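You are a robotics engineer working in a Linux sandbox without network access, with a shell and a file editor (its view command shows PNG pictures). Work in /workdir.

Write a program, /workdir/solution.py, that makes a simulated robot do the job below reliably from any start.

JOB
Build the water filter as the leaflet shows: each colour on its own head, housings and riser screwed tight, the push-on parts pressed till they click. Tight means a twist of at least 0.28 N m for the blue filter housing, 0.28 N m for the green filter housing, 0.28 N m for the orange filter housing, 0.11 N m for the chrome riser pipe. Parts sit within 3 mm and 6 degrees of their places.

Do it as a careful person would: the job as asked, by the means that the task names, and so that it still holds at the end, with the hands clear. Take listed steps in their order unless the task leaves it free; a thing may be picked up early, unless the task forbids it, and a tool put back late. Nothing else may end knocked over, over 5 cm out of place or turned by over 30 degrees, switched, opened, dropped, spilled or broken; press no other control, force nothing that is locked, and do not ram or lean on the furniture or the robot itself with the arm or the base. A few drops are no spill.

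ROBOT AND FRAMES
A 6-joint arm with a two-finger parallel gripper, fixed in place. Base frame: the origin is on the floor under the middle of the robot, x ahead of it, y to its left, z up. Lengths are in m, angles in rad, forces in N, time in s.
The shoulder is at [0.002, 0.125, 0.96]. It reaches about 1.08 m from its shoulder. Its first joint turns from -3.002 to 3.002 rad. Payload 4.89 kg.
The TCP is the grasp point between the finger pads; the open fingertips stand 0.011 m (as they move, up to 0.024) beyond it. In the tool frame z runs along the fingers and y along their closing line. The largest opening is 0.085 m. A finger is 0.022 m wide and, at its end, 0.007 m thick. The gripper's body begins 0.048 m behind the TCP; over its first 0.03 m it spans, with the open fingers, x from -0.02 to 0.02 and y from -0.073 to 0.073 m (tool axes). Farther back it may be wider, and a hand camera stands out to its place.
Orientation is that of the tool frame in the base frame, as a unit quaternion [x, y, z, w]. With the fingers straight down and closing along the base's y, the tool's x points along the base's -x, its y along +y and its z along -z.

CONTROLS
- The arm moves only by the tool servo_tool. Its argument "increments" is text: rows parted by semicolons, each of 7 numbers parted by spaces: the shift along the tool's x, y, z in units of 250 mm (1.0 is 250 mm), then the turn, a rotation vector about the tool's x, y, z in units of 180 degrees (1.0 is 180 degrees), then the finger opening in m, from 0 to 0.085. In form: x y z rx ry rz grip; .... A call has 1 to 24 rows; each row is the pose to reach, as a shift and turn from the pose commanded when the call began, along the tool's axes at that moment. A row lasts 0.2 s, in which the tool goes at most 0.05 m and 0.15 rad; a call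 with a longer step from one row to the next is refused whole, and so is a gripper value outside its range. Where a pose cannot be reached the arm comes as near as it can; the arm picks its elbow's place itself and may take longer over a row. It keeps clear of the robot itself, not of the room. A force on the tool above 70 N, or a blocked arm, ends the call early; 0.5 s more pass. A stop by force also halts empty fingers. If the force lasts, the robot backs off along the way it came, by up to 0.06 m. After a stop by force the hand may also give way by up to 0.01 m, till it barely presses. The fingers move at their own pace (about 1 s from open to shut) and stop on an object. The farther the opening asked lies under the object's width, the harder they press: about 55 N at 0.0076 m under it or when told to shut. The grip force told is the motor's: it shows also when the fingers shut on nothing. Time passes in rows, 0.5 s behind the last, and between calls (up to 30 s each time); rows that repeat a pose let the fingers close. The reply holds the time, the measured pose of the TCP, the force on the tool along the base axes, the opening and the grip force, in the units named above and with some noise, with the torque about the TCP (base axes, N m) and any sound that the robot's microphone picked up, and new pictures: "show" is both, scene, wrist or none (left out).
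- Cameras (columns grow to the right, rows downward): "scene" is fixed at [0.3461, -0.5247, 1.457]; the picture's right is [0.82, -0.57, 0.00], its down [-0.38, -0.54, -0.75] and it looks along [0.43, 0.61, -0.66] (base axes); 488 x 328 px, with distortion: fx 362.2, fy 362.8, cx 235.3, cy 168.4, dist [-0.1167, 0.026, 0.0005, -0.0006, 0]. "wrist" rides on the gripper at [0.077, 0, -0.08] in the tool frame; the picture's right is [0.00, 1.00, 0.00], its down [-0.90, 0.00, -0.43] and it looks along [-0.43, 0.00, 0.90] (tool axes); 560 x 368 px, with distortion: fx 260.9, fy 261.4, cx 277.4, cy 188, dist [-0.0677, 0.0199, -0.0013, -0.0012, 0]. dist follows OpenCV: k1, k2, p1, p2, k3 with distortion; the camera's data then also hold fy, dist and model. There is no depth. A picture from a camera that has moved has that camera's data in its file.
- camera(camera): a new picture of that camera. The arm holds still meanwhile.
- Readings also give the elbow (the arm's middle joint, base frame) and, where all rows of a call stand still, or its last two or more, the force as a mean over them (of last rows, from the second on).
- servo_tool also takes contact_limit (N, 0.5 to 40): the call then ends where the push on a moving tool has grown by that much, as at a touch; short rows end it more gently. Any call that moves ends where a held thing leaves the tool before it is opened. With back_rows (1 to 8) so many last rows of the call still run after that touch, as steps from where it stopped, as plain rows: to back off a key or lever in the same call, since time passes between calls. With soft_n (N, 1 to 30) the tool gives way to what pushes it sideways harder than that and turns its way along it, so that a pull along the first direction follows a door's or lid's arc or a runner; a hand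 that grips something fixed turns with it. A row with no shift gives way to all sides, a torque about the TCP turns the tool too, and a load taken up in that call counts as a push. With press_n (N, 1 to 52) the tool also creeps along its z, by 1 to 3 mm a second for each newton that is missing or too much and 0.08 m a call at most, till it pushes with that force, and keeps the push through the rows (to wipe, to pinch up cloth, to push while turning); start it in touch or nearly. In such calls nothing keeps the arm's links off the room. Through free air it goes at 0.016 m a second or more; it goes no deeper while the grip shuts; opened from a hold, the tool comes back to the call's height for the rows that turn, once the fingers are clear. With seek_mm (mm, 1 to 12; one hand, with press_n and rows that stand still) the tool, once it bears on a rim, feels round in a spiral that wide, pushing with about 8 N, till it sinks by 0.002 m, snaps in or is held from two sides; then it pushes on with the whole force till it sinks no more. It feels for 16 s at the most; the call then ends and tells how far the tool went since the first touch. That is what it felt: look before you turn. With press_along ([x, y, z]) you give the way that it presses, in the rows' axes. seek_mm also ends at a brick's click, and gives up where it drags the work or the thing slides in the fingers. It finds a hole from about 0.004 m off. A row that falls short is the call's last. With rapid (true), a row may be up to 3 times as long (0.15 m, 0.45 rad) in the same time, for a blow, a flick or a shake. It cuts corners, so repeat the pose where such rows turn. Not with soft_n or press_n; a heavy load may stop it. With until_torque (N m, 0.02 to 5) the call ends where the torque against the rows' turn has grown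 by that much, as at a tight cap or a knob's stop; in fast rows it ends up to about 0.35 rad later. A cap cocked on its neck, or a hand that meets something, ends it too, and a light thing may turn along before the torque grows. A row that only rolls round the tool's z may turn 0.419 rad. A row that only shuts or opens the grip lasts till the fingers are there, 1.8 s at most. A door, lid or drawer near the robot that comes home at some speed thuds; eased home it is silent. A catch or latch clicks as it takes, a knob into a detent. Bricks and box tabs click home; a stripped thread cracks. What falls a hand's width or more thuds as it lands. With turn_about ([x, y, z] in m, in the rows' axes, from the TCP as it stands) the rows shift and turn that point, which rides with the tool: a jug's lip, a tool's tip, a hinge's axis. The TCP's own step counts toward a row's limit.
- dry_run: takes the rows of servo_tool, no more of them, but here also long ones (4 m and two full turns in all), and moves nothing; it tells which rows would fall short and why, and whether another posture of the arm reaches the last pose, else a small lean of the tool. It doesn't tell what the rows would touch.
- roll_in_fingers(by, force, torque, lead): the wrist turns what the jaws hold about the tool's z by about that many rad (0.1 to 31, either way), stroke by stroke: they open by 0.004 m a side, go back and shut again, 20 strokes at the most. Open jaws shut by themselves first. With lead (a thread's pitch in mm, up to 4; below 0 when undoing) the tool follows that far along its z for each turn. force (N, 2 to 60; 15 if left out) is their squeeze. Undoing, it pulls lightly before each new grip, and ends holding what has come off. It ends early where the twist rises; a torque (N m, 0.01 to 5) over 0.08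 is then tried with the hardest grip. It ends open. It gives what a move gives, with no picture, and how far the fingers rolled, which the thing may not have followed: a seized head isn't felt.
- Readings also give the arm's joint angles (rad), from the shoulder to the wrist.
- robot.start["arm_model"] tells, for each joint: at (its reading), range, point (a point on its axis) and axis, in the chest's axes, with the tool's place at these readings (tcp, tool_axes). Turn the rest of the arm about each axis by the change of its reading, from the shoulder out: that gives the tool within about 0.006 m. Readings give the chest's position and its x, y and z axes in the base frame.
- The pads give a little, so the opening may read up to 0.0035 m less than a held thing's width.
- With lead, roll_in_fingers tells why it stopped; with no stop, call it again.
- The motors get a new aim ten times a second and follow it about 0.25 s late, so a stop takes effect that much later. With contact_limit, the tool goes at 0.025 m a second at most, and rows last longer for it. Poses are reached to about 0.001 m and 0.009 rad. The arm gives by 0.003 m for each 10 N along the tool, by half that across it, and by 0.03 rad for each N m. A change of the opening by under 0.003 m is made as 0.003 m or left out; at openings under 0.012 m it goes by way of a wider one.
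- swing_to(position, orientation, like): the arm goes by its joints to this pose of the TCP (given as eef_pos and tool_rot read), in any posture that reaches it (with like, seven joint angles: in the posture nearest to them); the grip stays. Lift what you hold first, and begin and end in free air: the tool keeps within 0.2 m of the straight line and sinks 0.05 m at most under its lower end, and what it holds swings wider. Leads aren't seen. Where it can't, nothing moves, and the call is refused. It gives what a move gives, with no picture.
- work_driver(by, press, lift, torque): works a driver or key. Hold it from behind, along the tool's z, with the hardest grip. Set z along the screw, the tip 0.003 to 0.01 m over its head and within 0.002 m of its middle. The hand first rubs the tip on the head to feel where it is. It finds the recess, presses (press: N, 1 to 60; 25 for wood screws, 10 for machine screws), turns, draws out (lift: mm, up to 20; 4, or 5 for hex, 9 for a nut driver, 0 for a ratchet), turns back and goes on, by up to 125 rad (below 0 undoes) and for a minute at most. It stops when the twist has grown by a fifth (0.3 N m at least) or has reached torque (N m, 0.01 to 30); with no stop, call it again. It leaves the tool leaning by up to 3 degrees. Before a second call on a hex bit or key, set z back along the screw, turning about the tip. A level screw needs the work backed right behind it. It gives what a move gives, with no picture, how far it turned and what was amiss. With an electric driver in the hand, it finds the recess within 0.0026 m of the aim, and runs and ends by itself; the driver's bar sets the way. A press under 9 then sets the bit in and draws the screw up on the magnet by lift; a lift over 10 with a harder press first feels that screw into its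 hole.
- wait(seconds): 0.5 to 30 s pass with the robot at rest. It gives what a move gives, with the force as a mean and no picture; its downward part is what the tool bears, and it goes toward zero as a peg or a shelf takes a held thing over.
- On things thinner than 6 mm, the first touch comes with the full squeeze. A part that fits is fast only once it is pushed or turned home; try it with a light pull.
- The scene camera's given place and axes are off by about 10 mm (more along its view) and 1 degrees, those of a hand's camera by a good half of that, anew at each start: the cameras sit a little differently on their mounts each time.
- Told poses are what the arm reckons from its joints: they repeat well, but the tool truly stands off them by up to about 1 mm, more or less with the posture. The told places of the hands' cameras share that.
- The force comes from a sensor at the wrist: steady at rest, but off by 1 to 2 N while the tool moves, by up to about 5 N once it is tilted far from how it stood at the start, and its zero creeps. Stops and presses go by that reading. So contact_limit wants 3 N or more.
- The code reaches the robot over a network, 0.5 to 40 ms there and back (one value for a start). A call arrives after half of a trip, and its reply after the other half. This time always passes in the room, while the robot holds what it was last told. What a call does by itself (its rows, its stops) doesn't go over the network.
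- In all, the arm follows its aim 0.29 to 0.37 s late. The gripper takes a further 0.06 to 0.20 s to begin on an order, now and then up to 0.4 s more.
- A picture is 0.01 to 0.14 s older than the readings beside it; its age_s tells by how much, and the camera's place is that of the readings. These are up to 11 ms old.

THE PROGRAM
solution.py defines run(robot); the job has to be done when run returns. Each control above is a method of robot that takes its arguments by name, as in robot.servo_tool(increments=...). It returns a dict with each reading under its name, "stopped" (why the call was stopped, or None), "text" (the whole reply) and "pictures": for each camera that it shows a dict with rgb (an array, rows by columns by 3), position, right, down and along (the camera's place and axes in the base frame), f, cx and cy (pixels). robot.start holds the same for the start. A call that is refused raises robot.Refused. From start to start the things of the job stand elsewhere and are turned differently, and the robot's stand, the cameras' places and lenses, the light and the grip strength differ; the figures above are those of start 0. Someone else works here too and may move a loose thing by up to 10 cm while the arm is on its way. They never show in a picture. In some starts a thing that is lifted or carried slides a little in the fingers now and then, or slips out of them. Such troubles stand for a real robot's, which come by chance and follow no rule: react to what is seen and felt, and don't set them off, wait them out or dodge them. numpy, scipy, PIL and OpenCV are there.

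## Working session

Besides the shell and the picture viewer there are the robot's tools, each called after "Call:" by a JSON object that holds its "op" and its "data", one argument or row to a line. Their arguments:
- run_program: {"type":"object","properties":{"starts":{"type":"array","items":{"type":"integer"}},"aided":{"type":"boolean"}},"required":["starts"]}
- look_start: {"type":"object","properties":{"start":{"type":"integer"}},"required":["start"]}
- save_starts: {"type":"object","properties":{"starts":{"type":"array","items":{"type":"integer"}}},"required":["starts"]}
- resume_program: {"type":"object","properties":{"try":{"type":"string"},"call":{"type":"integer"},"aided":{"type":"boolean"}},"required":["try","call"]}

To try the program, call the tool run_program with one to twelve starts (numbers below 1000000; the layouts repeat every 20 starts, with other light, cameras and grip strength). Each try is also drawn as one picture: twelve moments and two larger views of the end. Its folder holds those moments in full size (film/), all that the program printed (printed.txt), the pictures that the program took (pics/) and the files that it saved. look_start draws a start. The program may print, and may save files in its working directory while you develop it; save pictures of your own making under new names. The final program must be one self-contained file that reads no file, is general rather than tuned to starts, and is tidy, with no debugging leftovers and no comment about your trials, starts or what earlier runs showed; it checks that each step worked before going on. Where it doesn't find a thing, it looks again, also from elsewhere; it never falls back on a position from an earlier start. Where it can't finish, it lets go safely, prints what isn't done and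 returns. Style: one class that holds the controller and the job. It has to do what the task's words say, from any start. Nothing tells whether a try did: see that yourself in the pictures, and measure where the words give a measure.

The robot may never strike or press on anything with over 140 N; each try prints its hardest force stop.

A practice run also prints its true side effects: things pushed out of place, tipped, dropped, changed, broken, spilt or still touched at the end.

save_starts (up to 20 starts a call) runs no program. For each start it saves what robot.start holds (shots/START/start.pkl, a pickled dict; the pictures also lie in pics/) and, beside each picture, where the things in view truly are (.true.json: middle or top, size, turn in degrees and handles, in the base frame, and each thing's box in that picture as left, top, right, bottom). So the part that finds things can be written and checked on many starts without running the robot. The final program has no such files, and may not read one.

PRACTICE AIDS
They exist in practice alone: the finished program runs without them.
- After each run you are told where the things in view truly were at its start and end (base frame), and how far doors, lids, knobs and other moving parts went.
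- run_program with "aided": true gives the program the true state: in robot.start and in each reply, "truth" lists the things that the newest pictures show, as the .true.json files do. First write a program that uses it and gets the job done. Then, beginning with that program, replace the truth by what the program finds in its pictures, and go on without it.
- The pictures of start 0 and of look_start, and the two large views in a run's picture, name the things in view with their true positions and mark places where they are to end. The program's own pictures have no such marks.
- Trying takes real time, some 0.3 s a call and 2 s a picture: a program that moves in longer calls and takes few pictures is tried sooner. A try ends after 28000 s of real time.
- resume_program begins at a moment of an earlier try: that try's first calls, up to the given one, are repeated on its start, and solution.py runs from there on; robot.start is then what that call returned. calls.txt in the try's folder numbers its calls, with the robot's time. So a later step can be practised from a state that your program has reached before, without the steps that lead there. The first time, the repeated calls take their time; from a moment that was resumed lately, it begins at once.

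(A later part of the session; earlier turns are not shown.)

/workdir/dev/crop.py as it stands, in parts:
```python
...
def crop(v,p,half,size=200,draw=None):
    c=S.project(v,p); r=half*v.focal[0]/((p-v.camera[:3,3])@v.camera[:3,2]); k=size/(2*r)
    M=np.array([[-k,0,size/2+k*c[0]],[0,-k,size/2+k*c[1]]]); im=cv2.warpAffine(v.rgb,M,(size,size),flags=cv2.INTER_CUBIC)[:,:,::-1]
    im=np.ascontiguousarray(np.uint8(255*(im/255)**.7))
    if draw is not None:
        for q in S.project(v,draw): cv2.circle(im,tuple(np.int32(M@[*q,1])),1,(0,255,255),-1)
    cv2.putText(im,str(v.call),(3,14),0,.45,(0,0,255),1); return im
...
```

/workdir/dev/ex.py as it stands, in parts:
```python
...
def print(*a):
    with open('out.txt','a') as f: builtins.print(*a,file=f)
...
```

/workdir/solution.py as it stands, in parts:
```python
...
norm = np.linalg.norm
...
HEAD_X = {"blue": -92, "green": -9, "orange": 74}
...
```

View /workdir/v/ends032.png

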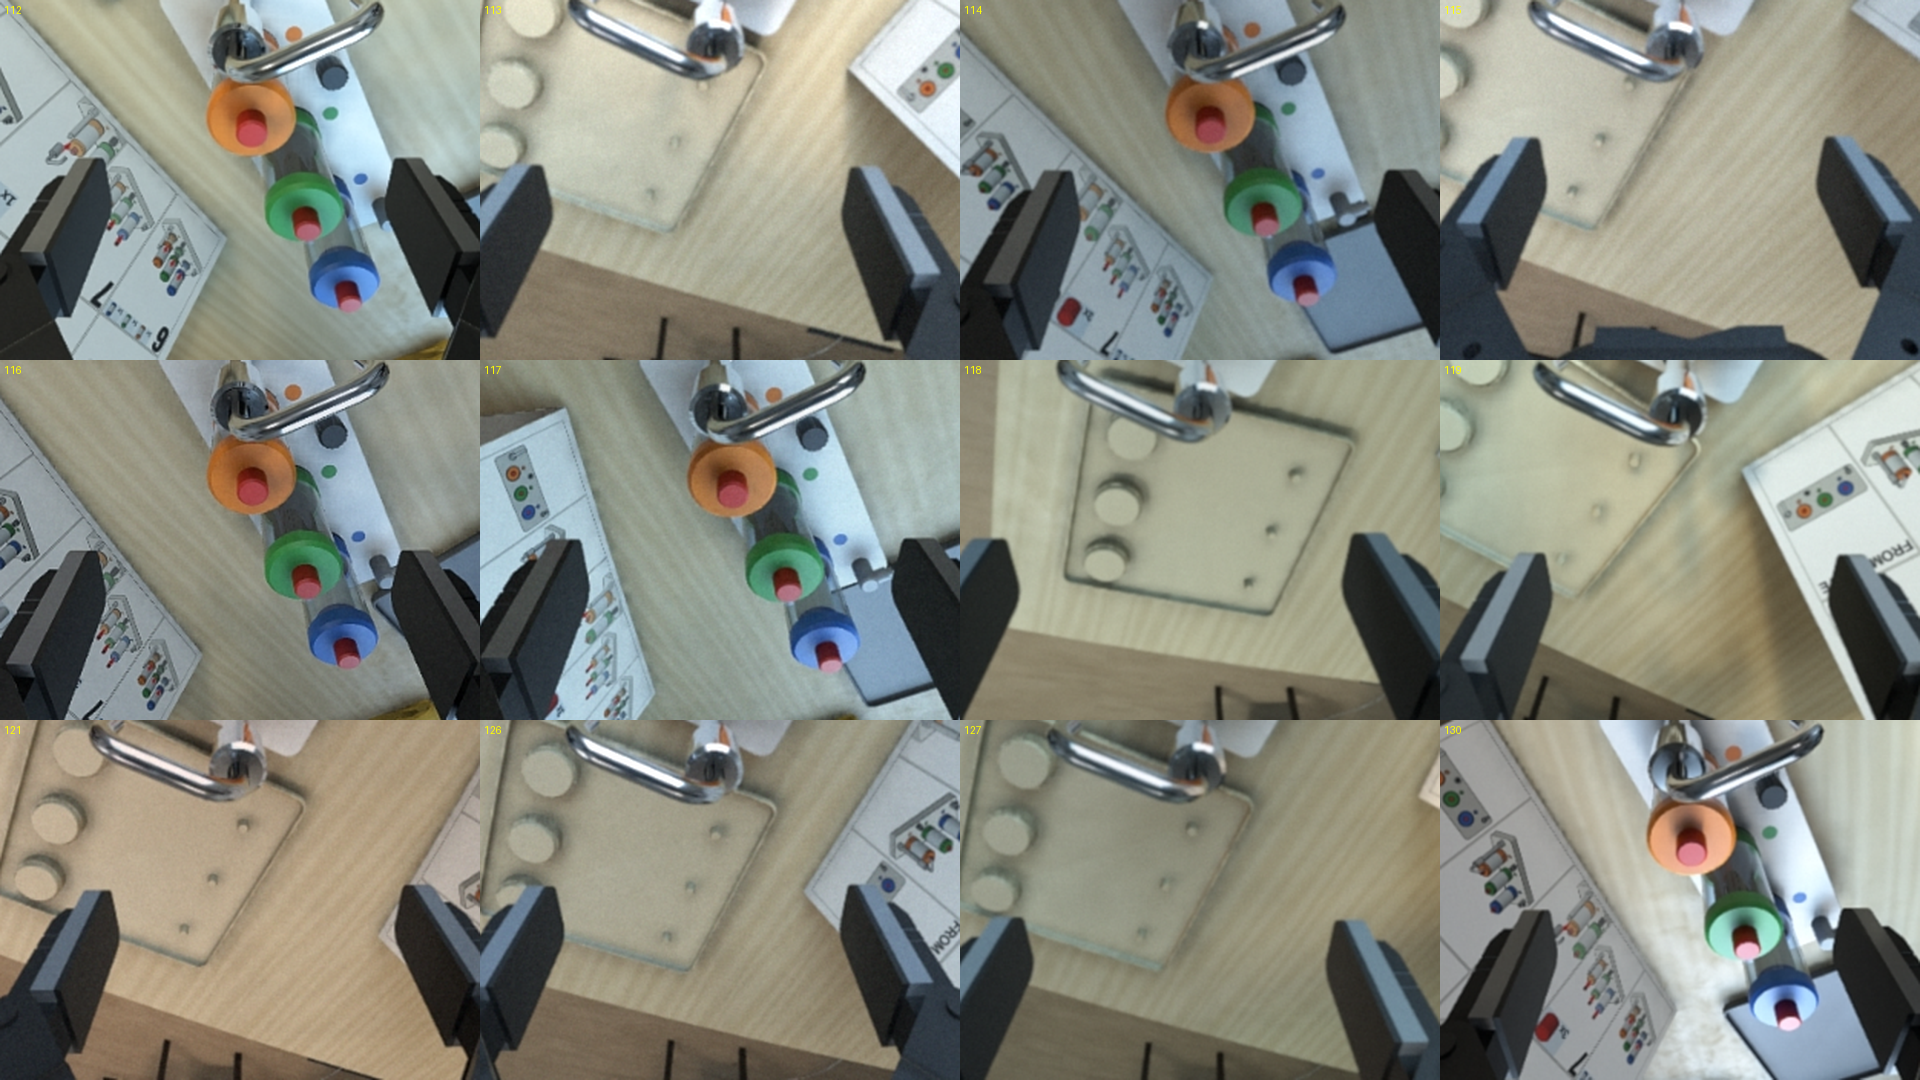

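```bash
cd /workdir; python - <<'E'
from PIL import Image, ImageDraw
S=[113,115,118,119,121,126,127]
W,H=480,360
sheet=Image.new('RGB',(W*4,H*2))
for i,s in enumerate(S):
    im=Image.open(f'runs/032_start{s}/film.png').convert('RGB').crop((820,770,1100,980)).resize((W,H),Image.LANCZOS)
    ImageDraw.Draw(im).text((4,4),str(s),fill=(255,255,255))
    sheet.paste(im,((i%4)*W,(i//4)*H))
sheet.save('v/ends032b.png')

import numpy as np
# base x,y,turn; blue, green, orange housings; riser; spout turn; elbow x,y,turn  (true end values of the run)
D={112:(.822,.146,-104,(.859,.231),(.839,.151),(.819,.070),(.786,.019),-105,(.813,.285),-104),
113:(.712,.136,-94,(.734,.227),(.729,.144),(.723,.061),(.700,.005),-94,(.679,.272),-96),
114:(.690,.190,-91,(.707,.281),(.706,.198),(.705,.116),(.685,.058),-93,(.650,.323),-88),
115:(.810,.041,-87,(.821,.134),(.825,.051),(.829,-.032),(.811,-.091),-88,(.762,.172),-88),
116:(.766,.101,-102,(.801,.188),(.784,.107),(.767,.026),(.736,-.027),-103,(.752,.240),-100),
117:(.765,.163,-91,(.783,.255),(.782,.172),(.780,.089),(.758,.031),-91,(.727,.297),-90),
118:(.744,.097,-102,(.779,.183),(.762,.102),(.744,.021),(.712,-.031),-103,(.732,.236),-103),
119:(.698,.052,-82,(.702,.146),(.713,.063),(.724,-.019),(.712,-.079),-83,(.639,.179),-85),
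121:(.678,.150,-89,(.693,.242),(.694,.159),(.695,.076),(.675,.018),-88,(.635,.283),-91),
130:(.763,.093,-77,(.757,.186),(.776,.105),(.795,.025),(.789,-.036),-77,(.692,.213),-77),
126:(.704,.210,-95,(.729,.300),(.721,.217),(.714,.135),(.688,.079),-94,(.675,.346),-96),
127:(.660,.256,-94,(.683,.347),(.677,.264),(.671,.181),(.647,.125),-91,(.628,.392),-93)}
import solution as s
print(s.HEAD_X,s.HEAD_Y)
for k,(x,y,t,b,g,o,r,st,e,et) in D.items():
    a=np.radians(t);R=np.array([[np.cos(a),-np.sin(a)],[np.sin(a),np.cos(a)]])
    L=lambda p:(np.array(p)-(x,y))@R*1000
    want=[(s.HEAD_X[c],s.HEAD_Y) for c in('blue','green','orange')]+[(132,-4),(-133,-34-7.75)]
    print(k,[round(float(np.linalg.norm(L(p)-w)),1) for p,w in zip((b,g,o,r,e),want)],'spout',st-t,'elbow',et-t)
E
```

```text
{'blue': -92, 'green': -9, 'orange': 74} 16
112 [0.9, 0.7, 0.7, 0.2, 0.7] spout -1 elbow 0
113 [0.5, 0.4, 0.2, 1.3, 0.8] spout 0 elbow -2
114 [0.9, 0.7, 0.4, 1.3, 0.9] spout -2 elbow 3
115 [0.3, 0.5, 0.9, 1.9, 0.7] spout -1 elbow -1
116 [0.4, 0.7, 1.0, 1.4, 0.8] spout -1 elbow 2
117 [0.5, 0.9, 0.4, 0.7, 1.5] spout 0 elbow 1
118 [0.7, 0.7, 0.4, 0.7, 1.2] spout -1 elbow -1
119 [1.2, 0.4, 0.2, 0.5, 1.4] spout -1 elbow -3
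121 [0.7, 0.3, 0.4, 1.3, 1.3] spout 1 elbow -2
130 [0.9, 0.7, 0.6, 0.6, 0.4] spout 0 elbow 0
126 [1.1, 0.6, 0.5, 0.5, 1.0] spout 1 elbow -1
127 [0.7, 0.4, 0.2, 0.4, 0.6] spout 3 elbow 1
```

View /workdir/v/ends032b.png

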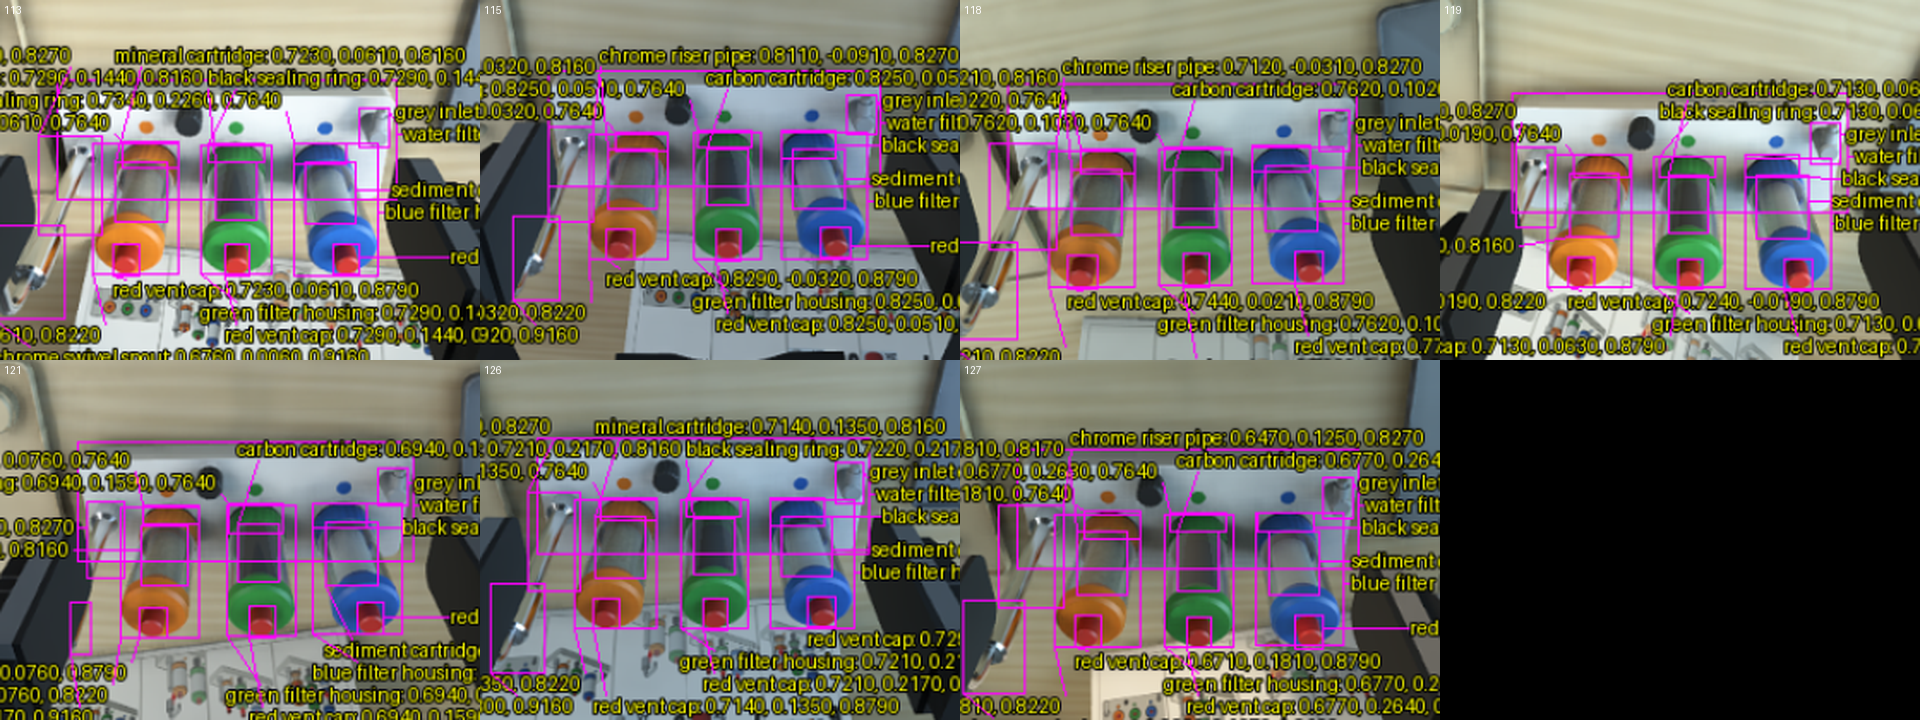

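```bash
cd /workdir; cmp solution.py runs/032_start127/solution.py && echo "same as the tried file"; grep -nE 'open\(|pickle|import os|truth|imwrite|\.save\(|DEV|TODO' solution.py; grep -c '^class ' solution.py; grep -n 'print(' solution.py; for s in 116 127; do echo == $s; awk '{$1="";$2="";$3="";print}' runs/032_start$s/calls.txt | sort | uniq -c; done; cat runs/032_start*/printed.txt | sort | uniq -c
```

```text
same as the tried file
1
1502:            print(f"putting it back failed: {trouble}")
1795:                print(f"{part.colour} {part.name}: {trouble}; trying again")
1815:            print(f"stopping: {trouble}")
1819:        print("not done: " + ", ".join(undone) if undone else "the filter is built")
== 116
    268    camera
      8    roll_in_fingers
   1185    servo_tool
== 127
    276    camera
      8    roll_in_fingers
   1216    servo_tool
      2 black knob: it is no longer where it was; trying again
      3 red cap: it is no longer where it was; trying again
     12 the filter is built
```

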